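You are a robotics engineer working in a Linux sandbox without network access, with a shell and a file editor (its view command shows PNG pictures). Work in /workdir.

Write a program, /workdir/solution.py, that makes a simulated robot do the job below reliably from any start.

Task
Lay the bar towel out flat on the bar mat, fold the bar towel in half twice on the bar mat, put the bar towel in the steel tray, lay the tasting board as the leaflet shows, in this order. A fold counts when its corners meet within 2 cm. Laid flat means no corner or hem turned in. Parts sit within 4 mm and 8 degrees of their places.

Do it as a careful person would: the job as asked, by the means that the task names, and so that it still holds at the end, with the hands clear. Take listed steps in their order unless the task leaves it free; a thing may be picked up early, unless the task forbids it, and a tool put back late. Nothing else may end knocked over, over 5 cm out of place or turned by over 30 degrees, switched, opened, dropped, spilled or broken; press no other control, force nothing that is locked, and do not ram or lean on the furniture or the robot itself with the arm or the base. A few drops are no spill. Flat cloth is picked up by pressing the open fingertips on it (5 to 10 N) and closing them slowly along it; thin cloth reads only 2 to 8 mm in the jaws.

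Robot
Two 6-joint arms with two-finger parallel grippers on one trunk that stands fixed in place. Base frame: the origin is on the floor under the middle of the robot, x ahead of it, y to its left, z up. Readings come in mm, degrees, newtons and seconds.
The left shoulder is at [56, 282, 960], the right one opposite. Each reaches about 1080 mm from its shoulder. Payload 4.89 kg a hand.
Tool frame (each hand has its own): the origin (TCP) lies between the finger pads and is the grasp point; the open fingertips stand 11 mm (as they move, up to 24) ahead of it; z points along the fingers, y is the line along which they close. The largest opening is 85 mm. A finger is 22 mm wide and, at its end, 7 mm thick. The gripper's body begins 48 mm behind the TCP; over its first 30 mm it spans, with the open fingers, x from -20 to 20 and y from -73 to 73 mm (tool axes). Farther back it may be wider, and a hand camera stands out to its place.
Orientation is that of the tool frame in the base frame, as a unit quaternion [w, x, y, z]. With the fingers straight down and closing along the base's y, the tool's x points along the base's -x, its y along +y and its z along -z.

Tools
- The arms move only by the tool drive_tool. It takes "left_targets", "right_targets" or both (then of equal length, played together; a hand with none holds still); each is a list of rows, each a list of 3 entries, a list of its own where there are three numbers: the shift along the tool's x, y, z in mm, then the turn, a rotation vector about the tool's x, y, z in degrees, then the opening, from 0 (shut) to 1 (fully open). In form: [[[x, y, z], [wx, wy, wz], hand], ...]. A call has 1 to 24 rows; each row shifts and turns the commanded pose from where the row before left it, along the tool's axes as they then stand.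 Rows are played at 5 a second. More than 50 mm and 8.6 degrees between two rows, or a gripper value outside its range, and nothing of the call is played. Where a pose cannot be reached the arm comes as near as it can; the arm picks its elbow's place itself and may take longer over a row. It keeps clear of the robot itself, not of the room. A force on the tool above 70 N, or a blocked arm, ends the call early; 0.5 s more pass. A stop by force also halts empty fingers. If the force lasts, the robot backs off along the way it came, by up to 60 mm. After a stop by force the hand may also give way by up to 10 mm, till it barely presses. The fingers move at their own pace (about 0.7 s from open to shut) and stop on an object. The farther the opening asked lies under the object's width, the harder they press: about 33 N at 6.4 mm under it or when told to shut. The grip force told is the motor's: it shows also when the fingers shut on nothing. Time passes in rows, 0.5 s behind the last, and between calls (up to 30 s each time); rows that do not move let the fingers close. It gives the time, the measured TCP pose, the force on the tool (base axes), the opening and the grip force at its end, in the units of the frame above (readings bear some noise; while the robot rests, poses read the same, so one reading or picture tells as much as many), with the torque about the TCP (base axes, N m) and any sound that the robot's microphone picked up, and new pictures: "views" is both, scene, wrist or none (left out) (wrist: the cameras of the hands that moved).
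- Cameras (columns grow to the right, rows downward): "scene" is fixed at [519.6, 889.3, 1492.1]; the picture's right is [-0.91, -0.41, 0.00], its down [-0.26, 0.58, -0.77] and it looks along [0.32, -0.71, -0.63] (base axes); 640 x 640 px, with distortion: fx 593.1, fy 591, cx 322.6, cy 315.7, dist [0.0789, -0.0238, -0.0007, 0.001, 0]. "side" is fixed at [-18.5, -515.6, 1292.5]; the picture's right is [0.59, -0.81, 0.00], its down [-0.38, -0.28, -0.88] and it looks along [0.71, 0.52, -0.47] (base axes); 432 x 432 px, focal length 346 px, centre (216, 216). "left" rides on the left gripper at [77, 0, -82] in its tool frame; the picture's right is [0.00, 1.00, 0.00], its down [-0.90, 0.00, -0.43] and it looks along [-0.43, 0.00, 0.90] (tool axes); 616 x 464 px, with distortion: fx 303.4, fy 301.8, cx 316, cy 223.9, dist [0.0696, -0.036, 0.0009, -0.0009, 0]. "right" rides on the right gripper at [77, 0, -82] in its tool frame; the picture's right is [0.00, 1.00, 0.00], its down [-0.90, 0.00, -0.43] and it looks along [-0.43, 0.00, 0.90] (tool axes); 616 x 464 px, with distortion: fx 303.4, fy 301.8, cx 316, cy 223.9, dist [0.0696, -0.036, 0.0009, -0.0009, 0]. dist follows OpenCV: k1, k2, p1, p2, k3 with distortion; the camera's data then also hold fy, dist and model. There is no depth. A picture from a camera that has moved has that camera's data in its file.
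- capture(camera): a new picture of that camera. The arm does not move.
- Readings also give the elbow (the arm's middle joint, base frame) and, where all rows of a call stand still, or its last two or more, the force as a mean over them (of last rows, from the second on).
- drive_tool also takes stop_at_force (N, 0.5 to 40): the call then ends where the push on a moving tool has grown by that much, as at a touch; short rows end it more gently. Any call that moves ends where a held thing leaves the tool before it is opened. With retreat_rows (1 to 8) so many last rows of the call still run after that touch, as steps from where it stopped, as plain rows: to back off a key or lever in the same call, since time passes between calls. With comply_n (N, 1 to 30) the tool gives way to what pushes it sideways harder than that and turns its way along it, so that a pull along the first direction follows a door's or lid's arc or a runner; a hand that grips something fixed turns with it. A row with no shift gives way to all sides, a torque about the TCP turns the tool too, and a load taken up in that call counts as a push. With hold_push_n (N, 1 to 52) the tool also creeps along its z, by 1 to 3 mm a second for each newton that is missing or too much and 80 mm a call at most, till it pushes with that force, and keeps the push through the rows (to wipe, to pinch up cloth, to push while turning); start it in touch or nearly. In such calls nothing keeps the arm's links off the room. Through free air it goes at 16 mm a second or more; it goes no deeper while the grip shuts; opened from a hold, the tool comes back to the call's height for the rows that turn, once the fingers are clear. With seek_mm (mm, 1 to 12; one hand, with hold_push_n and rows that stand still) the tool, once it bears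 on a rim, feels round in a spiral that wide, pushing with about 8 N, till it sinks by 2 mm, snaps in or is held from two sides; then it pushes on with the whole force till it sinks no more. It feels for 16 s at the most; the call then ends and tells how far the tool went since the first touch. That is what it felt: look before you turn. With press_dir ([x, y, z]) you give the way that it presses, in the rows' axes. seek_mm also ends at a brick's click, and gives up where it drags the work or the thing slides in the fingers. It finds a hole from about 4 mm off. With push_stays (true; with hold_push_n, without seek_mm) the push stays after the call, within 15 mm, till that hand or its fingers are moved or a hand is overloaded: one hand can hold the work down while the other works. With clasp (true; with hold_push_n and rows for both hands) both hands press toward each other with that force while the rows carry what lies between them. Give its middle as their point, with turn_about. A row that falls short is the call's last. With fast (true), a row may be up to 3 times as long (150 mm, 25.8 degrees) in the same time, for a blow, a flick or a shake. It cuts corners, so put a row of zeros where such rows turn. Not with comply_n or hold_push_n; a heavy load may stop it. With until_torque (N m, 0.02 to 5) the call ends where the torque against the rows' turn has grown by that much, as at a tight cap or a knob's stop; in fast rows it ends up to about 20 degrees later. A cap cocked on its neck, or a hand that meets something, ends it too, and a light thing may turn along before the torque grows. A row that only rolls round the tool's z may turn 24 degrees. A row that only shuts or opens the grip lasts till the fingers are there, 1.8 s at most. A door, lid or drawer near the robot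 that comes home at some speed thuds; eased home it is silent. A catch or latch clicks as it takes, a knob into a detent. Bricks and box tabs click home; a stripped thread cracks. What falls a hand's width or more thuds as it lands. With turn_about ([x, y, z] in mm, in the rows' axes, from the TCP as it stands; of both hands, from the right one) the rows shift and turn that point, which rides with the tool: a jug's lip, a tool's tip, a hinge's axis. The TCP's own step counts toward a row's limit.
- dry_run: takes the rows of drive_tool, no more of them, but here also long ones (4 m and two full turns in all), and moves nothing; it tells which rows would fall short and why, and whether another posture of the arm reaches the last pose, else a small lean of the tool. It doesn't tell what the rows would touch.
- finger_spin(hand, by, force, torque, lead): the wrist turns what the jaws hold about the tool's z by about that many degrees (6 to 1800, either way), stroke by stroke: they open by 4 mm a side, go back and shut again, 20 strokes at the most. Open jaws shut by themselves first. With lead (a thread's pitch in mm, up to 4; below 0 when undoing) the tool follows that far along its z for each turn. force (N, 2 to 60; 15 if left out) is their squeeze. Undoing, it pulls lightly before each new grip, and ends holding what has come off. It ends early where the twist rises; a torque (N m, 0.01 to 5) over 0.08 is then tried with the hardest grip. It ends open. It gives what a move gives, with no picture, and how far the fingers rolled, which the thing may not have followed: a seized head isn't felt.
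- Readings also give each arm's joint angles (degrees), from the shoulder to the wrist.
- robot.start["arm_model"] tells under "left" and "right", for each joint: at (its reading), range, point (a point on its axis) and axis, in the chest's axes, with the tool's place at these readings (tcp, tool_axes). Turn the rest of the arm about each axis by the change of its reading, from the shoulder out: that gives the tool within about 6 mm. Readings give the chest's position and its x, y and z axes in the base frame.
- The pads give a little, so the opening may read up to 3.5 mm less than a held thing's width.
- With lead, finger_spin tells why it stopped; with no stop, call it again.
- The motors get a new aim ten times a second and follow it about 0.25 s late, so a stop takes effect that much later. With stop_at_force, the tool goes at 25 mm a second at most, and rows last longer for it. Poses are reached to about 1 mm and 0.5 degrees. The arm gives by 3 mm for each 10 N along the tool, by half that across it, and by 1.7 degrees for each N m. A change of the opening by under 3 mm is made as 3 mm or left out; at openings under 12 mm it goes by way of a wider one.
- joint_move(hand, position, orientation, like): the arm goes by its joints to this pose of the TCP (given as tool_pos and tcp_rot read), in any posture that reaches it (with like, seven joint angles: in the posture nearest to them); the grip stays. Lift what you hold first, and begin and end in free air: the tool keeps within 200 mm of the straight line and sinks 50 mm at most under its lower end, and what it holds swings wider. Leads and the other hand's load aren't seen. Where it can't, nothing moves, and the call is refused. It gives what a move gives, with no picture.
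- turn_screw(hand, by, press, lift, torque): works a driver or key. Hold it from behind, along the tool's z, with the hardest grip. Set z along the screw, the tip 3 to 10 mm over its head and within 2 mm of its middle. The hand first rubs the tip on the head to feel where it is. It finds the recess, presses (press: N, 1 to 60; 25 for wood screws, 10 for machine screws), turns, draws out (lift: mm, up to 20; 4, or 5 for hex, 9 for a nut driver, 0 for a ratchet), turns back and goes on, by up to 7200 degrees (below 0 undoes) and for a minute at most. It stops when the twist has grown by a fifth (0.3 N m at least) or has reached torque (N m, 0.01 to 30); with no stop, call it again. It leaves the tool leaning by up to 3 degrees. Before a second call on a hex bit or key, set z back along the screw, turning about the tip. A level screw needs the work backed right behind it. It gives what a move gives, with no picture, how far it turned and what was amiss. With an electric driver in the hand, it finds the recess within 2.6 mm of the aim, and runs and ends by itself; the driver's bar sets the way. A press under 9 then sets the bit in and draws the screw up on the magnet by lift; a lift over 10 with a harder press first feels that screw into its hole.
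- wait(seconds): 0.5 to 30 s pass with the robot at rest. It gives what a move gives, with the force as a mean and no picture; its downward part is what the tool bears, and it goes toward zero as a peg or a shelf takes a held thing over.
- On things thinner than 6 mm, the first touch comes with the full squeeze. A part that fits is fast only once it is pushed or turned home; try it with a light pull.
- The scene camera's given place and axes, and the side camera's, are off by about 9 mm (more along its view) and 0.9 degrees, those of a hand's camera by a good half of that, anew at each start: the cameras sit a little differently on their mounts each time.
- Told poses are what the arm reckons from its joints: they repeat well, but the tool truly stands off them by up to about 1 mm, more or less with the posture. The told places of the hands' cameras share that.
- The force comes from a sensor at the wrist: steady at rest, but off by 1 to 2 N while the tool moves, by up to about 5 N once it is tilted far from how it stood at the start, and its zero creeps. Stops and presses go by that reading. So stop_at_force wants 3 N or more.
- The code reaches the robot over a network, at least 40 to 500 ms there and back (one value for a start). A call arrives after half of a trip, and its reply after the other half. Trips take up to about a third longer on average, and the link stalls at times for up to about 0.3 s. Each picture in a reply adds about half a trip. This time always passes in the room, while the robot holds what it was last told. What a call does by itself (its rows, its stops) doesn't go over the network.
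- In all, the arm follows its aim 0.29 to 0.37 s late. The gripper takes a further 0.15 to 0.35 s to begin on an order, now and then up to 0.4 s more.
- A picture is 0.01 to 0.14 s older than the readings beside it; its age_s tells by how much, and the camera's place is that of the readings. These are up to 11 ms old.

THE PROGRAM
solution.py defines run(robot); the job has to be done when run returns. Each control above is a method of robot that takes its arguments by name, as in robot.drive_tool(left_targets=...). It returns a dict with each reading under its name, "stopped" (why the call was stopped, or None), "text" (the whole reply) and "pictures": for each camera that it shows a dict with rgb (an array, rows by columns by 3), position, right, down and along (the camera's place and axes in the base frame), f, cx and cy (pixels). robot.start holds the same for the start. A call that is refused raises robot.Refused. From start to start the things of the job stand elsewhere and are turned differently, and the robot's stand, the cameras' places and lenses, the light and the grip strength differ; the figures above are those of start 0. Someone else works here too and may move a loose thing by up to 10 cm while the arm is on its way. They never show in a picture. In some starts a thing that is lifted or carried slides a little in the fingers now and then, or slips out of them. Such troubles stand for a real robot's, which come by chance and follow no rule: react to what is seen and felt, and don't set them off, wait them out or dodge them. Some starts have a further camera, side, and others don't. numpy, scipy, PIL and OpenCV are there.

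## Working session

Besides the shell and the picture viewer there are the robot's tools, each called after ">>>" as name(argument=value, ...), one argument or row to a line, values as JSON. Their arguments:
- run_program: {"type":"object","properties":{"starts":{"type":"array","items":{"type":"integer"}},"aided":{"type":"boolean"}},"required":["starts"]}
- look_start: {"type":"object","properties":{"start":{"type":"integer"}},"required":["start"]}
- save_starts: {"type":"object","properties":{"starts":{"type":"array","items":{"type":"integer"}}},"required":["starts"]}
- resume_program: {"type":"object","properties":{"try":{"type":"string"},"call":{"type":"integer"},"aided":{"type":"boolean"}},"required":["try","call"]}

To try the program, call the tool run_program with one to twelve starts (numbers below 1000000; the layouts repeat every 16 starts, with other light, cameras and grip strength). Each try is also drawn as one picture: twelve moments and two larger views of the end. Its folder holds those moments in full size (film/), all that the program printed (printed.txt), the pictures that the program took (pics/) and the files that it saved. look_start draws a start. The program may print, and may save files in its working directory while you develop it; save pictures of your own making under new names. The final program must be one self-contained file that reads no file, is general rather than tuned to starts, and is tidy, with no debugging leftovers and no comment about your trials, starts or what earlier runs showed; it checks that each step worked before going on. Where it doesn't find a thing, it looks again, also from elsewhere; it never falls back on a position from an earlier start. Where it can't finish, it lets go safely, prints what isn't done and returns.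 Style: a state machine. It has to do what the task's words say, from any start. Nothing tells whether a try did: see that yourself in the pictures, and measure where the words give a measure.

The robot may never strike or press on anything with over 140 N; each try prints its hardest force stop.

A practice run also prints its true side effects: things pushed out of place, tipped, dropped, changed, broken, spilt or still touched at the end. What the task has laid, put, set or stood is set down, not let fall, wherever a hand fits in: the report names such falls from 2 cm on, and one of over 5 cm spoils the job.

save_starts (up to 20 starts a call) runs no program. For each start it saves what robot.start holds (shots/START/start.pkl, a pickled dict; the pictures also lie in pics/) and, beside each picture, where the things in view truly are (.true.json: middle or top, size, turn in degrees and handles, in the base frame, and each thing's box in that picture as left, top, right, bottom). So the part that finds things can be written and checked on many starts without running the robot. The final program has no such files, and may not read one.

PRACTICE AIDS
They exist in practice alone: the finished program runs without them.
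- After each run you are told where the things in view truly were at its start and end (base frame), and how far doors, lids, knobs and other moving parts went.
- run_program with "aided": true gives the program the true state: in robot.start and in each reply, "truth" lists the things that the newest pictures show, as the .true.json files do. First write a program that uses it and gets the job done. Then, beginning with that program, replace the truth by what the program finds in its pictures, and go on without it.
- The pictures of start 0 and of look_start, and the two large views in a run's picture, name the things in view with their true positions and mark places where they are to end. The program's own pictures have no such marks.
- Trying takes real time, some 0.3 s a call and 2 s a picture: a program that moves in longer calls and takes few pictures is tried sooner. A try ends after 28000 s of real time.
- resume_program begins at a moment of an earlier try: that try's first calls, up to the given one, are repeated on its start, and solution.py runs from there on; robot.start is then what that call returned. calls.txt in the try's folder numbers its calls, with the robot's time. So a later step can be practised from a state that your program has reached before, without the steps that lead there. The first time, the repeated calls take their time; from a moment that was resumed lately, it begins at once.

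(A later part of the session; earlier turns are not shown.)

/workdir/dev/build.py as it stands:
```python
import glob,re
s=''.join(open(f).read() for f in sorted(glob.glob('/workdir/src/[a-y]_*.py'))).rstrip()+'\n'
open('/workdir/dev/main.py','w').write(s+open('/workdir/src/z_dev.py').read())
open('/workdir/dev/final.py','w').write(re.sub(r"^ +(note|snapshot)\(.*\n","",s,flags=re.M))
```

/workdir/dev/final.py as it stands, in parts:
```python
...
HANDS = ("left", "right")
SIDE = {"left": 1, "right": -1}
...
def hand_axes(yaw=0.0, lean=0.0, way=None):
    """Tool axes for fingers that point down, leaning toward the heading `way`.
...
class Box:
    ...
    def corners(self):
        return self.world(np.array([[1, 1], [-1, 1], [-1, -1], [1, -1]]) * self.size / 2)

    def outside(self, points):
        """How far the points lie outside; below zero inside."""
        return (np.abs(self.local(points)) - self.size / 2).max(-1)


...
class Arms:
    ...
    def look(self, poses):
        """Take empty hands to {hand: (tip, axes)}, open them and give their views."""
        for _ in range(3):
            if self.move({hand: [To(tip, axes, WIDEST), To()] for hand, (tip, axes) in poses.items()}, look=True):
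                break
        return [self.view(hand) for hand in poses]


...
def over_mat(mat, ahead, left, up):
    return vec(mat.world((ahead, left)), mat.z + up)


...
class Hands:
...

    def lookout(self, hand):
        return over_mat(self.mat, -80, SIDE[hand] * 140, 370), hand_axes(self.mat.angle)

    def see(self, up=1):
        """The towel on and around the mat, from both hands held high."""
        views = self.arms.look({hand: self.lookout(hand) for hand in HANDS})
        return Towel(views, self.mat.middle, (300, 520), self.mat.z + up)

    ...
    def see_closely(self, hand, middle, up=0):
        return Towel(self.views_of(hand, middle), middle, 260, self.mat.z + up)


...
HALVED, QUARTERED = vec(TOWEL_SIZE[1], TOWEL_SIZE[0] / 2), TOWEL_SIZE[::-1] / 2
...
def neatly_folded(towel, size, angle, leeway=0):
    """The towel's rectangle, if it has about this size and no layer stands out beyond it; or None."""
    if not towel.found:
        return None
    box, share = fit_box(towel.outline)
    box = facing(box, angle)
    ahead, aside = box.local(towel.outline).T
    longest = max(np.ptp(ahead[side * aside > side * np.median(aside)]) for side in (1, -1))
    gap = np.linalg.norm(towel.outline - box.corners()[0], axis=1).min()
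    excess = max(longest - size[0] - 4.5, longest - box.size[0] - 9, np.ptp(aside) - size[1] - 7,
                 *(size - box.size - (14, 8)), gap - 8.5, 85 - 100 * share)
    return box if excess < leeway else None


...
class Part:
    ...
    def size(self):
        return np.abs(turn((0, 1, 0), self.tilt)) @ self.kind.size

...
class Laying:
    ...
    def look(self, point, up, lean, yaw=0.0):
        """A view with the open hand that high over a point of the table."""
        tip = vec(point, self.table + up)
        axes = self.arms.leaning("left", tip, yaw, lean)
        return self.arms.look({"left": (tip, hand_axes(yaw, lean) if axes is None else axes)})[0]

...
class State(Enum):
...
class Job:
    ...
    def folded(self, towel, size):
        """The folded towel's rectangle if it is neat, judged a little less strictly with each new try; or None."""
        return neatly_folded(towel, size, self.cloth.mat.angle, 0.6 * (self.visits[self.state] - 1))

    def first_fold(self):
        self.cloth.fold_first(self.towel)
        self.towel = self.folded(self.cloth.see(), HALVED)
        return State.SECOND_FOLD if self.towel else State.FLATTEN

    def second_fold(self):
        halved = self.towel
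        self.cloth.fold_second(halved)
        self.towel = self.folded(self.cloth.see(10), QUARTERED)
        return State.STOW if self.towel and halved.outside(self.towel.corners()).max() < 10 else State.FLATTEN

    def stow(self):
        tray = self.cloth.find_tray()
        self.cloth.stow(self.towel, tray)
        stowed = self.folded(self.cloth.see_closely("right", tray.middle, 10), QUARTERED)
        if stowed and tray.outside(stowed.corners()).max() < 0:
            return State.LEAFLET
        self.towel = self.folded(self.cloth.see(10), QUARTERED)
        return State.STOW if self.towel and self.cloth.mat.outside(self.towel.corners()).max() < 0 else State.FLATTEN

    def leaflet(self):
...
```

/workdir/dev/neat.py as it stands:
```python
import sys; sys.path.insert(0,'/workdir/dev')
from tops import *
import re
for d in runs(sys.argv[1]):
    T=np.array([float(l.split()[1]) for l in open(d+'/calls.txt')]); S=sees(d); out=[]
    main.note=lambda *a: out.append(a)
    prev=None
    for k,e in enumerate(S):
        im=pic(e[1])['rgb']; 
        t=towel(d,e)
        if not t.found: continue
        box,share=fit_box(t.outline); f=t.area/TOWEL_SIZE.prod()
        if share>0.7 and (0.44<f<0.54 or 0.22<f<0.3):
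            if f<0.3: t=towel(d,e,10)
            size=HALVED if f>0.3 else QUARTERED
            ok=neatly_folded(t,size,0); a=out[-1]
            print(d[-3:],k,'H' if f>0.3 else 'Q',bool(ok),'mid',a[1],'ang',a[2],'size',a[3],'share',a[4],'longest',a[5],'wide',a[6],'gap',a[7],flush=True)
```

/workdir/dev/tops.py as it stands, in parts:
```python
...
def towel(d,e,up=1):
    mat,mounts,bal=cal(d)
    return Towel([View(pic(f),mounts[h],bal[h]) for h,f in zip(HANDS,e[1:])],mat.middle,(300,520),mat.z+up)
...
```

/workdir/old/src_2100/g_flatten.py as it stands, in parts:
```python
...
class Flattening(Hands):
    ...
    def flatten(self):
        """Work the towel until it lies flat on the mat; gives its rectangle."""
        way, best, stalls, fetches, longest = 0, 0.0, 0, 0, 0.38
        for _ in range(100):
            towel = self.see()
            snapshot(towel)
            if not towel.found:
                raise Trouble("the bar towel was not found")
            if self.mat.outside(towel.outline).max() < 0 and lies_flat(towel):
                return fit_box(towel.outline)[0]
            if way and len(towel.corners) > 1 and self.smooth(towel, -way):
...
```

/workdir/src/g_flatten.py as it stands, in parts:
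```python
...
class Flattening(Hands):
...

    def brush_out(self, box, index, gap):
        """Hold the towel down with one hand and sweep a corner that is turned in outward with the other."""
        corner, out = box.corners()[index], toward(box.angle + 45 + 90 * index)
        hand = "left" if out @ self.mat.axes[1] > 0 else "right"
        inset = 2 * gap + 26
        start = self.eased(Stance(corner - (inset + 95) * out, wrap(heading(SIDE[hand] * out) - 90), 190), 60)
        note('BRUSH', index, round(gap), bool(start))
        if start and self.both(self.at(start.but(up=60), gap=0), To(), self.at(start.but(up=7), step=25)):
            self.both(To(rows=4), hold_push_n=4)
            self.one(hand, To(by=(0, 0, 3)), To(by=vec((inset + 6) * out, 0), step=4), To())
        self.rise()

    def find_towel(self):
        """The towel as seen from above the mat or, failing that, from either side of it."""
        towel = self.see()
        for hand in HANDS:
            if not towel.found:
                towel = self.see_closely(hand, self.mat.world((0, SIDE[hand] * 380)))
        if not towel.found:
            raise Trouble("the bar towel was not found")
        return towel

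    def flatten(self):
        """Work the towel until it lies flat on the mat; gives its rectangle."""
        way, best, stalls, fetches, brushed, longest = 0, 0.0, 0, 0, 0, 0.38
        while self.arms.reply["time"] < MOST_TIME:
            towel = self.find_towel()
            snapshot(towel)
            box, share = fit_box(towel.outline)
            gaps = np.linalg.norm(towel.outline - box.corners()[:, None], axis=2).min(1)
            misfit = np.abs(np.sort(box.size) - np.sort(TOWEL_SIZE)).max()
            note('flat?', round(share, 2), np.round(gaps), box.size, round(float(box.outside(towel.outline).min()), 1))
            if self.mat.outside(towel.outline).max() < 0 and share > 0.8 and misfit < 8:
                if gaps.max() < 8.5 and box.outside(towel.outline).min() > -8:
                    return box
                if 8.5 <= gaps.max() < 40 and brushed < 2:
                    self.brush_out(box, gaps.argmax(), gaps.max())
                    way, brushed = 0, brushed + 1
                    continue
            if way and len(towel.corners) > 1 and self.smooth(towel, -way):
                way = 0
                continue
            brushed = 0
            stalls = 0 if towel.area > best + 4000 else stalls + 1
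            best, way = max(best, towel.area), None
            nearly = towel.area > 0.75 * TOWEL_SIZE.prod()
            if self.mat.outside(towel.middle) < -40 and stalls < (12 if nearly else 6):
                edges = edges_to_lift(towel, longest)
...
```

```bash
cd /workdir; cp -r src old/src_0240; python3 - <<'E'
import re
def sub(path, a, b):
    s=open(path).read(); assert s.count(a)==1,(path,a,s.count(a)); open(path,'w').write(s.replace(a,b))
sub('src/h_fold.py','''    excess = max(longest - size[0] - 4.5, longest - box.size[0] - 9, np.ptp(aside) - size[1] - 7,
                 *(size - box.size - (14, 8)), gap - 8.5, 85 - 100 * share)
''','''    excess = max(longest - min(size[0], box.size[0] + 2) - size[0] / 16, np.ptp(aside) - size[1] - 7,
                 *(size - box.size - (14, 12)), gap - 8.5, 85 - 100 * share)
''')
sub('src/k_job.py','''        self.towel = self.folded(self.cloth.see(), HALVED)
''','''        self.towel = self.folded(self.cloth.see(back=30), HALVED)
''')
sub('src/k_job.py','''    def first_fold(self):
''','''    def lies_within(self, box, margin=0):
        return bool(self.towel) and box.outside(self.towel.corners()).max() < margin

    def first_fold(self):
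''')
sub('src/k_job.py','''        return State.STOW if self.towel and halved.outside(self.towel.corners()).max() < 10 else State.FLATTEN
''','''        return State.STOW if self.lies_within(halved, 15) else State.FLATTEN
''')
sub('src/k_job.py','''        stowed = self.folded(self.cloth.see_closely("right", tray.middle, 10), QUARTERED)
        if stowed and tray.outside(stowed.corners()).max() < 0:
            return State.LEAFLET
        self.towel = self.folded(self.cloth.see(10), QUARTERED)
        return State.STOW if self.towel and self.cloth.mat.outside(self.towel.corners()).max() < 0 else State.FLATTEN
''','''        self.towel = self.folded(self.cloth.see_closely("right", tray.middle, 10), QUARTERED)
        if not self.lies_within(tray):
            self.towel = self.folded(self.cloth.see(10), QUARTERED)
        if self.lies_within(tray):
            return State.LEAFLET
        return State.STOW if self.lies_within(self.cloth.mat) else State.FLATTEN
''')
sub('src/f_towel_work.py','''    def lookout(self, hand):
        return over_mat(self.mat, -80, SIDE[hand] * 140, 370), hand_axes(self.mat.angle)

    def see(self, up=1):
        """The towel on and around the mat, from both hands held high."""
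        views = self.arms.look({hand: self.lookout(hand) for hand in HANDS})
''','''    def lookout(self, hand, back=0):
        return over_mat(self.mat, -80 - back, SIDE[hand] * 140, 370), hand_axes(self.mat.angle)

    def see(self, up=1, back=0):
        """The towel on and around the mat, from both hands held high."""
        views = self.arms.look({hand: self.lookout(hand, back) for hand in HANDS})
''')
s=open('src/g_flatten.py').read()
a=s.index('    def brush_out'); b=s.index('    def find_towel')
s=s[:a]+s[b:]
open('src/g_flatten.py','w').write(s)
sub('src/g_flatten.py','way, best, stalls, fetches, brushed, longest = 0, 0.0, 0, 0, 0, 0.38','way, best, stalls, fetches, longest = 0, 0.0, 0, 0, 0.38')
sub('src/g_flatten.py','''            if self.mat.outside(towel.outline).max() < 0 and share > 0.8 and misfit < 8:
                if gaps.max() < 8.5 and box.outside(towel.outline).min() > -8:
                    return box
                if 8.5 <= gaps.max() < 40 and brushed < 2:
                    self.brush_out(box, gaps.argmax(), gaps.max())
                    way, brushed = 0, brushed + 1
                    continue
''','''            turned_in = gaps.max() >= 8.5 or box.outside(towel.outline).min() <= -8
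            if self.mat.outside(towel.outline).max() < 0 and share > 0.8 and misfit < 8 and not turned_in:
                return box
''')
sub('src/g_flatten.py','''            brushed = 0
''','')
E
python3 dev/build.py && python3 -m py_compile dev/final.py && awk 'length>120' dev/final.py | wc -l; grep -n "brush" dev/final.py; python3 -m pyflakes dev/final.py 2>&1 | head; timeout 400 python3 dev/neat.py 075 2>&1 | grep False; cat src/c_arms.py
```

```text
0
1088:        """Take both layers by their faces at the overhanging end, lay them on the far end and brush them down."""
python3.13: No module named pyflakes
199 45 H False mid [857.4 -40.7] ang 2.4 size [238.6 161.4] share 79 longest 266.4 wide 167.1 gap 2.8
200 33 Q False mid [765.3 -15.6] ang -3.1 size [131.  164.7] share 91 longest 141.0 wide 170.7 gap 3.5
200 34 Q False mid [765.3 -15.6] ang -3.6 size [131.1 164.7] share 85 longest 140.6 wide 171.6 gap 3.4
200 47 Q False mid [764.9 -16.2] ang -1.6 size [128.1 165.5] share 87 longest 139.1 wide 171.3 gap 4.1
200 48 Q False mid [765.2 -16.1] ang -1.7 size [127.9 165.7] share 89 longest 139.0 wide 170.4 gap 4.0
# ---------------------------------------------------------------- arms

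TIP = 24.0              # the shut fingertips stand this far ahead of the TCP
WIDEST = 85.0
FINGER_WIDTH = 22.0
WRIST = 266.0           # the wrist lies this far behind the fingertips
UPPER_ARM, FOREARM, WRIST_OFFSET, WRIST_LINK = 425.0, 392.0, 134.0, 100.0
WRIST_BEND = 267.0      # the most that the wrist bends up from the forearm, with a margin
ROWS_A_CALL = 24


def tip_retreat(gap):
    """How far the fingertips draw back as the grip opens."""
    return 13 * (gap / WIDEST) ** 2


@dataclass
class To:
    """A waypoint for a hand's fingertips; what is left out stays as it is."""
    tip: np.ndarray = None
    axes: np.ndarray = None
    gap: float = None
    by: tuple = (0, 0, 0)
    rows: int = 1
    step: float = 45.0


class Arms:
    def __init__(self, robot):
        self.robot = robot
        self.reply = robot.start
        self.gap = {hand: min(robot.start[hand + "_opening"], WIDEST) for hand in HANDS}
        self.mounts = {hand: np.zeros(6) for hand in HANDS}
        self.balance = {hand: 1.0 for hand in HANDS}
        chest, chest_axes = vec(robot.start["chest position"]), np.array(robot.start["chest axes"])
        self.shoulder = {}
        for hand in HANDS:
            joints = chest + np.array(robot.start["arm_model"][hand]["point"]) @ chest_axes
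            self.shoulder[hand] = vec(joints[0, :2], joints[1, 2])

    def axes(self, hand):
        w, x, y, z = self.reply[hand + "_tcp_rot"]
        return Rotation.from_quat([x, y, z, w]).as_matrix()

    def tip(self, hand):
        return vec(self.reply[hand + "_tool_pos"]) + TIP * self.axes(hand)[:, 2]

    def opening(self, hand):
        return self.reply[hand + "_opening"]

    def force(self, hand):
        return vec(self.reply[hand + "_ft_force"])

    def holds(self, hand):
        return self.gap[hand] < self.opening(hand) - 0.6

    def wrist(self, hand, tip, axes):
        """The wrist's place, the axis of its bend, and the level line square to the arm that points inward."""
        place = vec(tip) - WRIST * axes[:, 2]
        span = (place - self.shoulder[hand])[:2]
        skew = math.degrees(math.asin(min(WRIST_OFFSET / length(span), 1)))
        inward = vec(toward(heading(span) + SIDE[hand] * (skew - 90)), 0)
        return place, SIDE[hand] * unit(np.cross(inward, axes[:, 2])), inward

    def roll(self, hand, tip, axes):
        """How far the last joint is turned from the middle of its range."""
        bend = self.wrist(hand, tip, axes)[1] @ axes
        return -heading((-bend[0], bend[1]))

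    def links(self, hand, tip, axes):
        """Balls (middles, radii) that cover the arm and its hand in this pose, or None if it is out of reach."""
        shoulder, up = self.shoulder[hand], vec(0, 0, 1)
        wrist, bend, inward = self.wrist(hand, tip, axes)
        knuckle = wrist - WRIST_LINK * bend
        end = knuckle - WRIST_OFFSET * inward
        distance = length(end - shoulder)
        if distance > UPPER_ARM + FOREARM - 8 or length((wrist - shoulder)[:2]) < 2 * WRIST_OFFSET:
            return None
        along = (distance ** 2 + UPPER_ARM ** 2 - FOREARM ** 2) / (2 * distance)
        line = (end - shoulder) / distance
        elbow = shoulder + along * line + math.sqrt(UPPER_ARM ** 2 - along ** 2) * unit(up - line * line[2])
        outward = SIDE[hand] * np.cross(up, inward)
        forearm = heading(((end - elbow)[2], (end - elbow) @ outward)) % 360
        if forearm + heading((bend @ outward, bend[2])) > WRIST_BEND:
            return None
        palm = vec(tip) - 85 * axes[:, 2]
        parts = [(shoulder + WRIST_OFFSET * inward, elbow + WRIST_OFFSET * inward, 65), (elbow, end, 50),
                 (end, knuckle, 55), (knuckle, wrist, 55), (wrist - 25 * axes[:, 2], palm - 40 * axes[:, 2], 52),
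                 (palm - 45 * axes[:, 1], palm + 45 * axes[:, 1], 28), (palm, vec(tip), 22),
                 (palm - 30 * axes[:, 2], palm - 30 * axes[:, 2] + 80 * axes[:, 0], 32)]
        return (np.vstack([np.linspace(a, b, 8) for a, b, _ in parts]), np.repeat([r for _, _, r in parts], 8))

    def reaches(self, hand, tip, axes):
        return self.links(hand, tip, axes) is not None

    def clearance(self, poses):
        """The room left between the two arms at {hand: (tip, axes)}; far below zero if one is out of reach."""
        left, right = (self.links(hand, *poses.get(hand, (self.tip(hand), self.axes(hand)))) for hand in HANDS)
        if left is None or right is None:
            return -1000.0
        return float((np.linalg.norm(left[0][:, None] - right[0], axis=2) - left[1][:, None] - right[1]).min())

    def leaning(self, hand, tip, yaw=0.0, least=0.0):
        """Axes at this yaw that lean just enough to reach the tip, with both fingertips level; or None."""
        outward = toward(yaw) @ (vec(tip) - self.shoulder[hand])[:2]
        for lean in np.arange(least, 36, 3.0):
            axes = hand_axes(yaw, math.copysign(lean, outward))
            if self.reaches(hand, tip, axes):
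                return axes
        return None

    def rows_for(self, paths):
        """The rows that take each hand through its waypoints, all hands in step, and the TCP's place after each."""
        state = {hand: (self.tip(hand), self.axes(hand), self.gap[hand]) for hand in paths}
        rows, places = {hand: [] for hand in paths}, {hand: [] for hand in paths}
        for waypoints in itertools.zip_longest(*paths.values(), fillvalue=To()):
            count, legs = 1, {}
            for hand, goal in zip(paths, waypoints):
                tip, axes, gap = state[hand]
                state[hand] = ((tip if goal.tip is None else vec(goal.tip)) + goal.by,
                               axes if goal.axes is None else goal.axes, gap if goal.gap is None else goal.gap)
                shift = state[hand][0] - tip - TIP * (state[hand][1] - axes)[:, 2]
                spin = Rotation.from_matrix(axes.T @ state[hand][1]).as_rotvec(degrees=True)
                roll = self.roll(hand, *state[hand][:2]) - self.roll(hand, tip, axes)
                if abs(roll) > 120 and length(spin) > 120 and roll * (axes @ spin)[2] < 0:
                    spin *= 1 - 360 / length(spin)
                legs[hand] = (tip - TIP * axes[:, 2], axes, gap, shift, spin)
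                count = max(count, goal.rows, math.ceil(length(shift) / goal.step), math.ceil(length(spin) / 8.4))
            for (hand, (place, axes, gap, shift, spin)), i in itertools.product(legs.items(), range(count)):
                now = axes @ Rotation.from_rotvec(spin * i / count, degrees=True).as_matrix()
                opening = (gap + (state[hand][2] - gap) * (i + 1) / count) / WIDEST
                rows[hand].append([(shift @ now / count).tolist(), (spin / count).tolist(),
                                   float(np.clip(opening, 0, 1))])
                places[hand].append(place + shift * (i + 1) / count)
        return rows, places

    def move(self, paths, look=False, **options):
        """Play {hand: waypoints}. True unless the move was stopped or fell short."""
        rows, places = self.rows_for({hand: [way] if isinstance(way, To) else way for hand, way in paths.items()})
        total = len(next(iter(rows.values())))
        for first in range(0, total, ROWS_A_CALL):
            last = min(first + ROWS_A_CALL, total)
            part = {hand + "_targets": rows[hand][first:last] for hand in rows}
            self.reply = self.robot.drive_tool(views="wrist" if look and last == total else "none", **part, **options)
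            for hand in rows:
                self.gap[hand] = rows[hand][last - 1][2] * WIDEST
            off = max(length(self.reply[hand + "_tool_pos"] - places[hand][last - 1]) for hand in rows)
            if self.reply["stopped"] or (off > 10 and "hold_push_n" not in options):
                return False
        return True

    def picture(self, hand):
        shown = self.reply.get("pictures") or {}
        return shown[hand] if hand in shown else self.robot.capture(camera=hand)["pictures"][hand]

    def view(self, hand):
        return View(self.picture(hand), self.mounts[hand], self.balance[hand])

    def look(self, poses):
        """Take empty hands to {hand: (tip, axes)}, open them and give their views."""
        for _ in range(3):
            if self.move({hand: [To(tip, axes, WIDEST), To()] for hand, (tip, axes) in poses.items()}, look=True):
                break
        return [self.view(hand) for hand in poses]
```

```bash
cd /workdir; cp dev/final.py solution.py; python3 -m py_compile solution.py; cp solution.py old/solution_0245.py
```

```text
(no output)
```

>>> run_program(
  starts=[204,205,206,207,208,209,210,211,212,213,214,215],
)

```text
start 204: the program ran to its end; ended at 1170 s after 363 calls; force stops 0; side effects: none; picture: runs/076_start204/film.png
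truly, at the start (base frame, mm): bar towel middle [945.0, -341.0, 761.0], its own corners [[885.0, -362.0, 741.0], [950.0, -431.0, 759.0], [985.0, -422.0, 744.0], [872.0, -274.0, 741.0]], 20% lying open; bar mat top [800.0, -10.0, 744.0], turned -90.0 degrees; towel tray top [725.0, -375.0, 744.0], turned -90.0 degrees; yellow taster glass middle [892.0, 340.0, 776.0], turned -98.0 degrees; yellow name block middle [812.0, 401.0, 756.0], turned -74.0 degrees; red taster glass middle [899.0, 512.0, 776.0], turned -95.0 degrees; red name block middle [799.0, 268.0, 756.0], turned -97.0 degrees; black taster glass middle [901.0, 228.0, 776.0], turned -100.0 degrees; black name block middle [821.0, 512.0, 756.0], turned -83.0 degrees; blue taster glass middle [916.0, 428.0, 776.0], turned -101.0 degrees; blue name block middle [801.0, 337.0, 756.0], turned -89.0 degrees; tasting board middle [705.0, 370.0, 755.0], turned -90.0 degrees; steel tray middle [725.0, -375.0, 751.0], turned -90.0 degrees
truly, at the end (base frame, mm): bar towel middle [735.0, -367.0, 748.0], its own corners [[795.0, -286.0, 750.0], [795.0, -288.0, 746.0], [793.0, -286.0, 745.0], [790.0, -290.0, 760.0]], 27% lying open; bar mat top [800.0, -10.0, 744.0], turned -90.0 degrees; towel tray top [725.0, -375.0, 744.0], turned -90.0 degrees; yellow taster glass middle [723.0, 469.0, 786.0], turned -28.0 degrees; yellow name block middle [668.0, 468.0, 778.0], turned -90.0 degrees; red taster glass middle [723.0, 402.0, 786.0], turned -10.0 degrees; red name block middle [668.0, 403.0, 778.0], turned -90.0 degrees; black taster glass middle [723.0, 338.0, 786.0], turned -30.0 degrees; black name block middle [668.0, 336.0, 778.0], turned -89.0 degrees; blue taster glass middle [723.0, 271.0, 786.0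], turned -31.0 degrees; blue name block middle [668.0, 270.0, 778.0], turned -90.0 degrees; tasting board middle [704.0, 370.0, 755.0], turned -90.0 degrees; steel tray middle [725.0, -375.0, 751.0], turned -90.0 degrees
0 s: find the bar mat
30 s: lay the bar towel flat on the bar mat
330 s: fold the bar towel in half
365 s: fold the bar towel in half again
399 s: lay the bar towel flat on the bar mat
733 s: fold the bar towel in half
769 s: fold the bar towel in half again
804 s: put the bar towel in the steel tray
882 s: find the tasting board and read the leaflet
892 s: seat the taster glasses
1036 s: seat the name blocks
The job is done.

start 205: the program ran to its end; ended at 1326 s after 402 calls; force stops 0; side effects: none; picture: runs/076_start205/film.png
truly, at the start (base frame, mm): bar towel middle [945.0, -341.0, 761.0], its own corners [[885.0, -362.0, 741.0], [950.0, -431.0, 759.0], [985.0, -422.0, 744.0], [872.0, -274.0, 741.0]], 20% lying open; bar mat top [800.0, -10.0, 744.0], turned -90.0 degrees; towel tray top [725.0, -375.0, 744.0], turned -90.0 degrees; yellow taster glass middle [900.0, 335.0, 776.0], turned -126.0 degrees; yellow name block middle [820.0, 411.0, 756.0], turned -96.0 degrees; red taster glass middle [930.0, 533.0, 776.0], turned -77.0 degrees; red name block middle [791.0, 242.0, 756.0], turned -110.0 degrees; black taster glass middle [901.0, 232.0, 776.0], turned -109.0 degrees; black name block middle [945.0, 445.0, 756.0], turned -102.0 degrees; blue taster glass middle [892.0, 411.0, 776.0], turned -95.0 degrees; blue name block middle [806.0, 337.0, 756.0], turned -87.0 degrees; steel tray middle [725.0, -375.0, 751.0], turned -90.0 degrees; tasting board middle [705.0, 370.0, 755.0], turned -90.0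 degrees
truly, at the end (base frame, mm): bar towel middle [729.0, -366.0, 748.0], its own corners [[786.0, -293.0, 755.0], [793.0, -284.0, 745.0], [795.0, -284.0, 748.0], [791.0, -293.0, 753.0]], 27% lying open; bar mat top [800.0, -10.0, 744.0], turned -90.0 degrees; towel tray top [724.0, -375.0, 744.0], turned -90.0 degrees; yellow taster glass middle [724.0, 469.0, 786.0], turned -10.0 degrees; yellow name block middle [669.0, 469.0, 778.0], turned -90.0 degrees; red taster glass middle [724.0, 403.0, 786.0], turned -6.0 degrees; red name block middle [668.0, 402.0, 778.0], turned -90.0 degrees; black taster glass middle [723.0, 338.0, 786.0], turned -35.0 degrees; black name block middle [669.0, 337.0, 778.0], turned -90.0 degrees; blue taster glass middle [724.0, 272.0, 786.0], turned -28.0 degrees; blue name block middle [669.0, 272.0, 778.0], turned -90.0 degrees; tasting board middle [705.0, 370.0, 755.0], turned -90.0 degrees; steel tray middle [724.0, -375.0, 751.0], turned -90.0 degrees
0 s: find the bar mat
31 s: lay the bar towel flat on the bar mat
376 s: fold the bar towel in half
405 s: fold the bar towel in half again
447 s: put the bar towel in the steel tray
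531 s: lay the bar towel flat on the bar mat
858 s: fold the bar towel in half
894 s: fold the bar towel in half again
930 s: put the bar towel in the steel tray
1038 s: find the tasting board and read the leaflet
1050 s: seat the taster glasses
1183 s: seat the name blocks
The job is done.

start 206: the program ran to its end; ended at 1417 s after 467 calls; force stops 0; side effects: none; picture: runs/076_start206/film.png
truly, at the start (base frame, mm): bar towel middle [945.0, -341.0, 761.0], its own corners [[885.0, -362.0, 741.0], [950.0, -431.0, 759.0], [985.0, -422.0, 744.0], [872.0, -274.0, 741.0]], 20% lying open; bar mat top [800.0, -10.0, 744.0], turned -90.0 degrees; towel tray top [725.0, -375.0, 744.0], turned -90.0 degrees; yellow taster glass middle [914.0, 320.0, 776.0], turned -91.0 degrees; yellow name block middle [810.0, 396.0, 756.0], turned -79.0 degrees; red taster glass middle [912.0, 545.0, 776.0], turned -81.0 degrees; red name block middle [857.0, 290.0, 756.0], turned -104.0 degrees; black taster glass middle [921.0, 257.0, 776.0], turned -91.0 degrees; black name block middle [795.0, 516.0, 756.0], turned -79.0 degrees; blue taster glass middle [911.0, 400.0, 776.0], turned -94.0 degrees; blue name block middle [808.0, 289.0, 756.0], turned -110.0 degrees; tasting board middle [705.0, 370.0, 755.0], turned -90.0 degrees; steel tray middle [725.0, -375.0, 751.0], turned -90.0 degrees
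truly, at the end (base frame, mm): bar towel middle [733.0, -365.0, 748.0], its own corners [[798.0, -285.0, 747.0], [794.0, -289.0, 749.0], [792.0, -288.0, 757.0], [788.0, -283.0, 747.0]], 27% lying open; bar mat top [800.0, -10.0, 744.0], turned -90.0 degrees; towel tray top [725.0, -375.0, 744.0], turned -90.0 degrees; yellow taster glass middle [723.0, 470.0, 786.0], turned 23.0 degrees; yellow name block middle [669.0, 469.0, 778.0], turned -90.0 degrees; red taster glass middle [722.0, 404.0, 786.0], turned -10.0 degrees; red name block middle [668.0, 403.0, 778.0], turned -90.0 degrees; black taster glass middle [723.0, 338.0, 786.0], turned -21.0 degrees; black name block middle [668.0, 338.0, 778.0], turned -90.0 degrees; blue taster glass middle [723.0, 272.0, 786.0], turned -23.0 degrees; blue name block middle [668.0, 271.0, 778.0], turned -90.0 degrees; tasting board middle [704.0, 370.0, 755.0], turned -90.0 degrees; steel tray middle [725.0, -375.0, 751.0], turned -90.0 degrees
0 s: find the bar mat
30 s: lay the bar towel flat on the bar mat
611 s: fold the bar towel in half
644 s: fold the bar towel in half again
676 s: lay the bar towel flat on the bar mat
1008 s: fold the bar towel in half
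1041 s: fold the bar towel in half again
1073 s: put the bar towel in the steel tray
1156 s: find the tasting board and read the leaflet
1165 s: seat the taster glasses
1292 s: seat the name blocks
The job is done.

start 207: the program ran to its end; ended at 1077 s after 378 calls; force stops 0; side effects: none; picture: runs/076_start207/film.png
truly, at the start (base frame, mm): bar towel middle [945.0, -341.0, 761.0], its own corners [[885.0, -362.0, 741.0], [950.0, -431.0, 759.0], [985.0, -422.0, 744.0], [872.0, -274.0, 741.0]], 20% lying open; bar mat top [800.0, -10.0, 744.0], turned -90.0 degrees; towel tray top [725.0, -375.0, 744.0], turned -90.0 degrees; yellow taster glass middle [975.0, 332.0, 776.0], turned -84.0 degrees; yellow name block middle [953.0, 400.0, 756.0], turned -77.0 degrees; red taster glass middle [845.0, 563.0, 776.0], turned -105.0 degrees; red name block middle [809.0, 262.0, 756.0], turned -86.0 degrees; black taster glass middle [932.0, 251.0, 776.0], turned -113.0 degrees; black name block middle [798.0, 485.0, 756.0], turned -99.0 degrees; blue taster glass middle [881.0, 442.0, 776.0], turned -103.0 degrees; blue name block middle [873.0, 365.0, 756.0], turned -89.0 degrees; steel tray middle [725.0, -375.0, 751.0], turned -90.0 degrees
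truly, at the end (base frame, mm): bar towel middle [731.0, -365.0, 749.0], its own corners [[796.0, -290.0, 755.0], [800.0, -290.0, 747.0], [799.0, -289.0, 746.0], [776.0, -292.0, 760.0]], 27% lying open; bar mat top [800.0, -10.0, 744.0], turned -90.0 degrees; towel tray top [725.0, -375.0, 744.0], turned -90.0 degrees; yellow taster glass middle [723.0, 470.0, 786.0], turned -14.0 degrees; yellow name block middle [670.0, 469.0, 778.0], turned -90.0 degrees; red taster glass middle [723.0, 404.0, 786.0], turned -35.0 degrees; red name block middle [668.0, 404.0, 778.0], turned -90.0 degrees; black taster glass middle [723.0, 338.0, 786.0], turned -42.0 degrees; black name block middle [668.0, 338.0, 778.0], turned -91.0 degrees; blue taster glass middle [723.0, 272.0, 786.0], turned -33.0 degrees; blue name block middle [668.0, 271.0, 778.0], turned -90.0 degrees; tasting board middle [704.0, 370.0, 755.0], turned -90.0 degrees; steel tray middle [725.0, -375.0, 751.0], turned -90.0 degrees
0 s: find the bar mat
29 s: lay the bar towel flat on the bar mat
671 s: fold the bar towel in half
698 s: fold the bar towel in half again
737 s: put the bar towel in the steel tray
816 s: find the tasting board and read the leaflet
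825 s: seat the taster glasses
944 s: seat the name blocks
The job is done.

start 208: the program ran to its end; ended at 1115 s after 304 calls; force stops 0; side effects: none; picture: runs/076_start208/film.png
truly, at the start (base frame, mm): bar towel middle [945.0, -341.0, 761.0], its own corners [[885.0, -362.0, 741.0], [950.0, -431.0, 759.0], [985.0, -422.0, 744.0], [872.0, -274.0, 741.0]], 20% lying open; bar mat top [800.0, -10.0, 744.0], turned -90.0 degrees; towel tray top [725.0, -375.0, 744.0], turned -90.0 degrees; yellow taster glass middle [897.0, 330.0, 776.0], turned -69.0 degrees; yellow name block middle [850.0, 413.0, 756.0], turned -92.0 degrees; red taster glass middle [783.0, 565.0, 776.0], turned -75.0 degrees; red name block middle [839.0, 244.0, 756.0], turned -122.0 degrees; black taster glass middle [905.0, 250.0, 776.0], turned -104.0 degrees; black name block middle [809.0, 465.0, 756.0], turned -112.0 degrees; blue taster glass middle [928.0, 400.0, 776.0], turned -86.0 degrees; blue name block middle [807.0, 364.0, 756.0], turned -97.0 degrees; steel tray middle [725.0, -375.0, 751.0], turned -90.0 degrees
truly, at the end (base frame, mm): bar towel middle [738.0, -366.0, 748.0], its own corners [[802.0, -285.0, 748.0], [797.0, -286.0, 746.0], [793.0, -285.0, 745.0], [796.0, -288.0, 752.0]], 27% lying open; bar mat top [800.0, -10.0, 744.0], turned -90.0 degrees; towel tray top [725.0, -375.0, 744.0], turned -90.0 degrees; yellow taster glass middle [784.0, 453.0, 783.0], turned 133.0 degrees; yellow name block middle [741.0, 473.0, 778.0], turned -105.0 degrees; red taster glass middle [778.0, 395.0, 786.0], turned -19.0 degrees; red name block middle [725.0, 409.0, 778.0], turned -105.0 degrees; black taster glass middle [759.0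, 333.0, 786.0], turned -50.0 degrees; black name block middle [708.0, 346.0, 778.0], turned -105.0 degrees; blue taster glass middle [742.0, 268.0, 786.0], turned -31.0 degrees; blue name block middle [692.0, 282.0, 778.0], turned -105.0 degrees; tasting board middle [751.0, 369.0, 755.0], turned -105.0 degrees; steel tray middle [725.0, -375.0, 751.0], turned -90.0 degrees
0 s: find the bar mat
34 s: lay the bar towel flat on the bar mat
185 s: fold the bar towel in half
215 s: fold the bar towel in half again
258 s: put the bar towel in the steel tray
366 s: find the tasting board and read the leaflet
378 s: seat the taster glasses
603 s: seat the name blocks
The job is done.

start 209: the program ran to its end; ended at 617 s after 221 calls; force stops 0; side effects: none; picture: runs/076_start209/film.png
truly, at the start (base frame, mm): bar towel middle [945.0, -341.0, 761.0], its own corners [[885.0, -362.0, 741.0], [950.0, -431.0, 759.0], [985.0, -422.0, 744.0], [872.0, -274.0, 741.0]], 20% lying open; bar mat top [800.0, -10.0, 744.0], turned -90.0 degrees; towel tray top [725.0, -375.0, 744.0], turned -90.0 degrees; yellow taster glass middle [930.0, 329.0, 776.0], turned -81.0 degrees; yellow name block middle [849.0, 390.0, 756.0], turned -112.0 degrees; red taster glass middle [944.0, 486.0, 776.0], turned -79.0 degrees; red name block middle [800.0, 247.0, 756.0], turned -99.0 degrees; black taster glass middle [954.0, 247.0, 776.0], turned -100.0 degrees; black name block middle [843.0, 460.0, 756.0], turned -49.0 degrees; blue taster glass middle [951.0, 413.0, 776.0], turned -109.0 degrees; blue name block middle [820.0, 312.0, 756.0], turned -109.0 degrees; tasting board middle [705.0, 370.0, 755.0], turned -90.0 degrees; steel tray middle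 [725.0, -375.0, 751.0], turned -90.0 degrees
truly, at the end (base frame, mm): bar towel middle [739.0, -367.0, 748.0], its own corners [[802.0, -292.0, 750.0], [796.0, -284.0, 747.0], [803.0, -286.0, 747.0], [795.0, -295.0, 758.0]], 27% lying open; bar mat top [800.0, -10.0, 744.0], turned -90.0 degrees; towel tray top [725.0, -375.0, 744.0], turned -90.0 degrees; yellow taster glass middle [724.0, 470.0, 786.0], turned 34.0 degrees; yellow name block middle [669.0, 469.0, 778.0], turned -90.0 degrees; red taster glass middle [724.0, 404.0, 786.0], turned 37.0 degrees; red name block middle [669.0, 403.0, 778.0], turned -90.0 degrees; black taster glass middle [724.0, 337.0, 786.0], turned -30.0 degrees; black name block middle [669.0, 337.0, 778.0], turned -90.0 degrees; blue taster glass middle [724.0, 272.0, 786.0], turned -38.0 degrees; blue name block middle [669.0, 270.0, 778.0], turned -90.0 degrees; tasting board middle [705.0, 370.0, 755.0], turned -90.0 degrees; steel tray middle [725.0, -375.0, 751.0], turned -90.0 degrees
0 s: find the bar mat
27 s: lay the bar towel flat on the bar mat
230 s: fold the bar towel in half
262 s: fold the bar towel in half again
294 s: put the bar towel in the steel tray
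367 s: find the tasting board and read the leaflet
376 s: seat the taster glasses
501 s: seat the name blocks
The job is done.

start 210: the program ran to its end; ended at 860 s after 303 calls; force stops 0; side effects: none; picture: runs/076_start210/film.png
truly, at the start (base frame, mm): bar towel middle [945.0, -341.0, 761.0], its own corners [[885.0, -362.0, 741.0], [950.0, -431.0, 759.0], [985.0, -422.0, 744.0], [872.0, -274.0, 741.0]], 20% lying open; bar mat top [800.0, -10.0, 744.0], turned -90.0 degrees; towel tray top [725.0, -375.0, 744.0], turned -90.0 degrees; yellow taster glass middle [902.0, 350.0, 776.0], turned -88.0 degrees; yellow name block middle [817.0, 400.0, 756.0], turned -75.0 degrees; red taster glass middle [800.0, 558.0, 776.0], turned -74.0 degrees; red name block middle [821.0, 246.0, 756.0], turned -89.0 degrees; black taster glass middle [891.0, 227.0, 776.0], turned -83.0 degrees; black name block middle [826.0, 482.0, 756.0], turned -92.0 degrees; blue taster glass middle [891.0, 470.0, 776.0], turned -103.0 degrees; blue name block middle [794.0, 323.0, 756.0], turned -101.0 degrees; tasting board middle [705.0, 370.0, 755.0], turned -90.0 degrees; steel tray middle [725.0, -375.0, 751.0], turned -90.0 degrees
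truly, at the end (base frame, mm): bar towel middle [732.0, -369.0, 748.0], its own corners [[785.0, -292.0, 753.0], [793.0, -287.0, 745.0], [797.0, -285.0, 750.0], [794.0, -296.0, 755.0]], 28% lying open; bar mat top [800.0, -10.0, 744.0], turned -90.0 degrees; towel tray top [725.0, -375.0, 744.0], turned -90.0 degrees; yellow taster glass middle [723.0, 469.0, 786.0], turned -18.0 degrees; yellow name block middle [669.0, 469.0, 778.0], turned -90.0 degrees; red taster glass middle [723.0, 404.0, 786.0], turned -4.0 degrees; red name block middle [669.0, 403.0, 778.0], turned -90.0 degrees; black taster glass middle [724.0, 337.0, 786.0], turned -13.0 degrees; black name block middle [669.0, 336.0, 778.0], turned -90.0 degrees; blue taster glass middle [723.0, 272.0, 786.0], turned -33.0 degrees; blue name block middle [669.0, 271.0, 778.0], turned -90.0 degrees; tasting board middle [705.0, 370.0, 755.0], turned -90.0 degrees; steel tray middle [725.0, -375.0, 751.0], turned -90.0 degrees; leaflet middle [1085.0, 352.0, 873.0], turned -82.0 degrees
0 s: find the bar mat
30 s: lay the bar towel flat on the bar mat
463 s: fold the bar towel in half
491 s: fold the bar towel in half again
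524 s: put the bar towel in the steel tray
612 s: find the tasting board and read the leaflet
621 s: seat the taster glasses
741 s: seat the name blocks
The job is done.

start 211: the program ran to its end; ended at 3106 s after 939 calls; force stops 0; side effects: none; picture: runs/076_start211/film.png
truly, at the start (base frame, mm): bar towel middle [945.0, -341.0, 761.0], its own corners [[885.0, -362.0, 741.0], [950.0, -431.0, 759.0], [985.0, -422.0, 744.0], [872.0, -274.0, 741.0]], 20% lying open; bar mat top [800.0, -10.0, 744.0], turned -90.0 degrees; towel tray top [725.0, -375.0, 744.0], turned -90.0 degrees; yellow taster glass middle [871.0, 341.0, 776.0], turned -93.0 degrees; yellow name block middle [929.0, 344.0, 756.0], turned -120.0 degrees; red taster glass middle [891.0, 544.0, 776.0], turned -57.0 degrees; red name block middle [821.0, 230.0, 756.0], turned -93.0 degrees; black taster glass middle [873.0, 248.0, 776.0], turned -84.0 degrees; black name block middle [822.0, 449.0, 756.0], turned -70.0 degrees; blue taster glass middle [908.0, 436.0, 776.0], turned -66.0 degrees; blue name block middle [804.0, 319.0, 756.0], turned -119.0 degrees; tasting board middle [705.0, 370.0, 755.0], turned -90.0 degrees; steel tray middle [725.0, -375.0, 751.0], turned -90.0 degrees; leaflet middle [1081.0, 288.0, 873.0], turned -90.0 degrees
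truly, at the end (base frame, mm): bar towel middle [733.0, -367.0, 748.0], its own corners [[788.0, -285.0, 755.0], [786.0, -283.0, 745.0], [787.0, -282.0, 747.0], [793.0, -288.0, 752.0]], 26% lying open; bar mat top [800.0, -10.0, 744.0], turned -90.0 degrees; towel tray top [725.0, -375.0, 744.0], turned -90.0 degrees; yellow taster glass middle [721.0, 469.0, 786.0], turned -26.0 degrees; yellow name block middle [667.0, 468.0, 778.0], turned -90.0 degrees; red taster glass middle [722.0, 403.0, 786.0], turned 14.0 degrees; red name block middle [666.0, 402.0, 778.0], turned -90.0 degrees; black taster glass middle [721.0, 337.0, 786.0], turned -9.0 degrees; black name block middle [668.0, 336.0, 778.0], turned -89.0 degrees; blue taster glass middle [723.0, 272.0, 786.0], turned 5.0 degrees; blue name block middle [667.0, 271.0, 778.0], turned -89.0 degrees; tasting board middle [703.0, 370.0, 755.0], turned -90.0 degrees; steel tray middle [725.0, -375.0, 751.0], turned -90.0 degrees; leaflet middle [1082.0, 288.0, 873.0], turned -90.0 degrees
0 s: find the bar mat
34 s: lay the bar towel flat on the bar mat
1979 s: fold the bar towel in half
2002 s: lay the bar towel flat on the bar mat
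2156 s: fold the bar towel in half
2180 s: lay the bar towel flat on the bar mat
2291 s: fold the bar towel in half
2313 s: lay the bar towel flat on the bar mat
2514 s: fold the bar towel in half
2549 s: lay the bar towel flat on the bar mat
2607 s: fold the bar towel in half
2638 s: fold the bar towel in half again
2680 s: put the bar towel in the steel tray
2764 s: find the tasting board and read the leaflet
2775 s: seat the taster glasses
2947 s: seat the name blocks
The job is done.

start 212: the program ran to its end; ended at 805 s after 261 calls; force stops 0; side effects: none; picture: runs/076_start212/film.png
truly, at the start (base frame, mm): bar towel middle [945.0, -341.0, 761.0], its own corners [[885.0, -362.0, 741.0], [950.0, -431.0, 759.0], [985.0, -422.0, 744.0], [872.0, -274.0, 741.0]], 20% lying open; bar mat top [800.0, -10.0, 744.0], turned -90.0 degrees; towel tray top [725.0, -375.0, 744.0], turned -90.0 degrees; yellow taster glass middle [920.0, 331.0, 776.0], turned -107.0 degrees; yellow name block middle [828.0, 399.0, 756.0], turned -109.0 degrees; red taster glass middle [842.0, 567.0, 776.0], turned -74.0 degrees; red name block middle [860.0, 258.0, 756.0], turned -106.0 degrees; black taster glass middle [928.0, 248.0, 776.0], turned -95.0 degrees; black name block middle [842.0, 496.0, 756.0], turned -120.0 degrees; blue taster glass middle [892.0, 417.0, 776.0], turned -96.0 degrees; blue name block middle [795.0, 243.0, 756.0], turned -109.0 degrees; tasting board middle [705.0, 370.0, 755.0], turned -90.0 degrees; steel tray middle [725.0, -375.0, 751.0], turned -90.0 degrees
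truly, at the end (base frame, mm): bar towel middle [733.0, -366.0, 748.0], its own corners [[795.0, -285.0, 750.0], [798.0, -292.0, 753.0], [794.0, -290.0, 758.0], [790.0, -285.0, 748.0]], 27% lying open; bar mat top [800.0, -10.0, 744.0], turned -90.0 degrees; towel tray top [725.0, -375.0, 744.0], turned -90.0 degrees; yellow taster glass middle [723.0, 470.0, 786.0], turned -7.0 degrees; yellow name block middle [670.0, 469.0, 778.0], turned -90.0 degrees; red taster glass middle [724.0, 404.0, 786.0], turned -5.0 degrees; red name block middle [669.0, 403.0, 778.0], turned -91.0 degrees; black taster glass middle [723.0, 337.0, 786.0], turned -24.0 degrees; black name block middle [669.0, 337.0, 778.0], turned -90.0 degrees; blue taster glass middle [724.0, 271.0, 786.0], turned -26.0 degrees; blue name block middle [669.0, 271.0, 778.0], turned -91.0 degrees; tasting board middle [705.0, 370.0, 755.0], turned -90.0 degrees; steel tray middle [725.0, -375.0, 751.0], turned -90.0 degrees; leaflet middle [1080.0, 300.0, 873.0], turned -87.0 degrees
0 s: find the bar mat
31 s: lay the bar towel flat on the bar mat
403 s: fold the bar towel in half
430 s: fold the bar towel in half again
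467 s: put the bar towel in the steel tray
553 s: find the tasting board and read the leaflet
563 s: seat the taster glasses
685 s: seat the name blocks
The job is done.

start 213: the program ran to its end; ended at 625 s after 223 calls; force stops 0; side effects: none; picture: runs/076_start213/film.png
truly, at the start (base frame, mm): bar towel middle [945.0, -341.0, 761.0], its own corners [[885.0, -362.0, 741.0], [950.0, -431.0, 759.0], [985.0, -422.0, 744.0], [872.0, -274.0, 741.0]], 20% lying open; bar mat top [800.0, -10.0, 744.0], turned -90.0 degrees; towel tray top [725.0, -375.0, 744.0], turned -90.0 degrees; yellow taster glass middle [938.0, 353.0, 776.0], turned -81.0 degrees; yellow name block middle [875.0, 358.0, 756.0], turned -107.0 degrees; red taster glass middle [959.0, 512.0, 776.0], turned -91.0 degrees; red name block middle [800.0, 259.0, 756.0], turned -108.0 degrees; black taster glass middle [905.0, 234.0, 776.0], turned -62.0 degrees; black name block middle [796.0, 512.0, 756.0], turned -62.0 degrees; blue taster glass middle [920.0, 436.0, 776.0], turned -113.0 degrees; blue name block middle [805.0, 371.0, 756.0], turned -108.0 degrees; steel tray middle [725.0, -375.0, 751.0], turned -90.0 degrees
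truly, at the end (base frame, mm): bar towel middle [735.0, -365.0, 748.0], its own corners [[799.0, -285.0, 747.0], [799.0, -286.0, 748.0], [794.0, -285.0, 754.0], [789.0, -284.0, 745.0]], 27% lying open; bar mat top [800.0, -10.0, 744.0], turned -90.0 degrees; towel tray top [725.0, -375.0, 744.0], turned -90.0 degrees; yellow taster glass middle [723.0, 470.0, 786.0], turned 20.0 degrees; yellow name block middle [668.0, 470.0, 778.0], turned -90.0 degrees; red taster glass middle [724.0, 403.0, 786.0], turned -36.0 degrees; red name block middle [668.0, 402.0, 778.0], turned -90.0 degrees; black taster glass middle [723.0, 338.0, 786.0], turned 8.0 degrees; black name block middle [669.0, 337.0, 778.0], turned -90.0 degrees; blue taster glass middle [723.0, 271.0, 786.0], turned -43.0 degrees; blue name block middle [669.0, 270.0, 778.0], turned -90.0 degrees; tasting board middle [705.0, 370.0, 755.0], turned -90.0 degrees; steel tray middle [725.0, -375.0, 751.0], turned -90.0 degrees
0 s: find the bar mat
29 s: lay the bar towel flat on the bar mat
234 s: fold the bar towel in half
269 s: fold the bar towel in half again
300 s: put the bar towel in the steel tray
377 s: find the tasting board and read the leaflet
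386 s: seat the taster glasses
505 s: seat the name blocks
The job is done.

start 214: the program ran to its end; ended at 866 s after 274 calls; force stops 0; side effects: none; picture: runs/076_start214/film.png
truly, at the start (base frame, mm): bar towel middle [945.0, -341.0, 761.0], its own corners [[885.0, -362.0, 741.0], [950.0, -431.0, 759.0], [985.0, -422.0, 744.0], [872.0, -274.0, 741.0]], 20% lying open; bar mat top [800.0, -10.0, 744.0], turned -90.0 degrees; towel tray top [725.0, -375.0, 744.0], turned -90.0 degrees; yellow taster glass middle [934.0, 344.0, 776.0], turned -85.0 degrees; yellow name block middle [861.0, 363.0, 756.0], turned -108.0 degrees; red taster glass middle [905.0, 523.0, 776.0], turned -56.0 degrees; red name block middle [848.0, 233.0, 756.0], turned -87.0 degrees; black taster glass middle [923.0, 246.0, 776.0], turned -122.0 degrees; black name block middle [822.0, 529.0, 756.0], turned -113.0 degrees; blue taster glass middle [883.0, 443.0, 776.0], turned -100.0 degrees; blue name block middle [808.0, 378.0, 756.0], turned -90.0 degrees; steel tray middle [725.0, -375.0, 751.0], turned -90.0 degrees; tasting board middle [705.0, 370.0, 755.0], turned -90.0 degrees
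truly, at the end (base frame, mm): bar towel middle [736.0, -364.0, 748.0], its own corners [[792.0, -282.0, 746.0], [792.0, -286.0, 756.0], [797.0, -288.0, 748.0], [794.0, -282.0, 748.0]], 26% lying open; bar mat top [800.0, -10.0, 744.0], turned -90.0 degrees; towel tray top [725.0, -375.0, 744.0], turned -90.0 degrees; yellow taster glass middle [723.0, 470.0, 786.0], turned -15.0 degrees; yellow name block middle [669.0, 469.0, 778.0], turned -90.0 degrees; red taster glass middle [723.0, 403.0, 786.0], turned -16.0 degrees; red name block middle [669.0, 403.0, 778.0], turned -90.0 degrees; black taster glass middle [723.0, 338.0, 786.0], turned -53.0 degrees; black name block middle [669.0, 337.0, 778.0], turned -90.0 degrees; blue taster glass middle [724.0, 272.0, 786.0], turned -29.0 degrees; blue name block middle [669.0, 271.0, 778.0], turned -90.0 degrees; tasting board middle [705.0, 370.0, 755.0], turned -90.0 degrees; steel tray middle [725.0, -375.0, 751.0], turned -90.0 degrees
0 s: find the bar mat
34 s: lay the bar towel flat on the bar mat
417 s: fold the bar towel in half
450 s: fold the bar towel in half again
486 s: put the bar towel in the steel tray
567 s: find the tasting board and read the leaflet
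578 s: seat the taster glasses
724 s: seat the name blocks
The job is done.

start 215: the program ran to its end; ended at 747 s after 261 calls; force stops 0; side effects: none; picture: runs/076_start215/film.png
truly, at the start (base frame, mm): bar towel middle [945.0, -341.0, 761.0], its own corners [[885.0, -362.0, 741.0], [950.0, -431.0, 759.0], [985.0, -422.0, 744.0], [872.0, -274.0, 741.0]], 20% lying open; bar mat top [800.0, -10.0, 744.0], turned -90.0 degrees; towel tray top [725.0, -375.0, 744.0], turned -90.0 degrees; yellow taster glass middle [915.0, 321.0, 776.0], turned -89.0 degrees; yellow name block middle [801.0, 424.0, 756.0], turned -74.0 degrees; red taster glass middle [868.0, 527.0, 776.0], turned -96.0 degrees; red name block middle [838.0, 231.0, 756.0], turned -115.0 degrees; black taster glass middle [898.0, 225.0, 776.0], turned -99.0 degrees; black name block middle [796.0, 486.0, 756.0], turned -89.0 degrees; blue taster glass middle [878.0, 392.0, 776.0], turned -120.0 degrees; blue name block middle [837.0, 306.0, 756.0], turned -76.0 degrees; steel tray middle [725.0, -375.0, 751.0], turned -90.0 degrees
truly, at the end (base frame, mm): bar towel middle [734.0, -367.0, 748.0], its own corners [[797.0, -290.0, 752.0], [788.0, -285.0, 745.0], [794.0, -284.0, 747.0], [798.0, -290.0, 751.0]], 26% lying open; bar mat top [800.0, -10.0, 744.0], turned -90.0 degrees; towel tray top [725.0, -375.0, 744.0], turned -90.0 degrees; yellow taster glass middle [724.0, 469.0, 786.0], turned -4.0 degrees; yellow name block middle [670.0, 468.0, 778.0], turned -90.0 degrees; red taster glass middle [724.0, 403.0, 786.0], turned -27.0 degrees; red name block middle [669.0, 402.0, 778.0], turned -90.0 degrees; black taster glass middle [724.0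, 337.0, 786.0], turned -35.0 degrees; black name block middle [669.0, 336.0, 778.0], turned -90.0 degrees; blue taster glass middle [724.0, 271.0, 786.0], turned -50.0 degrees; blue name block middle [670.0, 270.0, 778.0], turned -90.0 degrees; tasting board middle [705.0, 369.0, 755.0], turned -90.0 degrees; steel tray middle [725.0, -375.0, 751.0], turned -90.0 degrees
0 s: find the bar mat
32 s: lay the bar towel flat on the bar mat
274 s: fold the bar towel in half
309 s: fold the bar towel in half again
346 s: put the bar towel in the steel tray
420 s: find the tasting board and read the leaflet
430 s: seat the taster glasses
583 s: seat the name blocks
The job is done.
```

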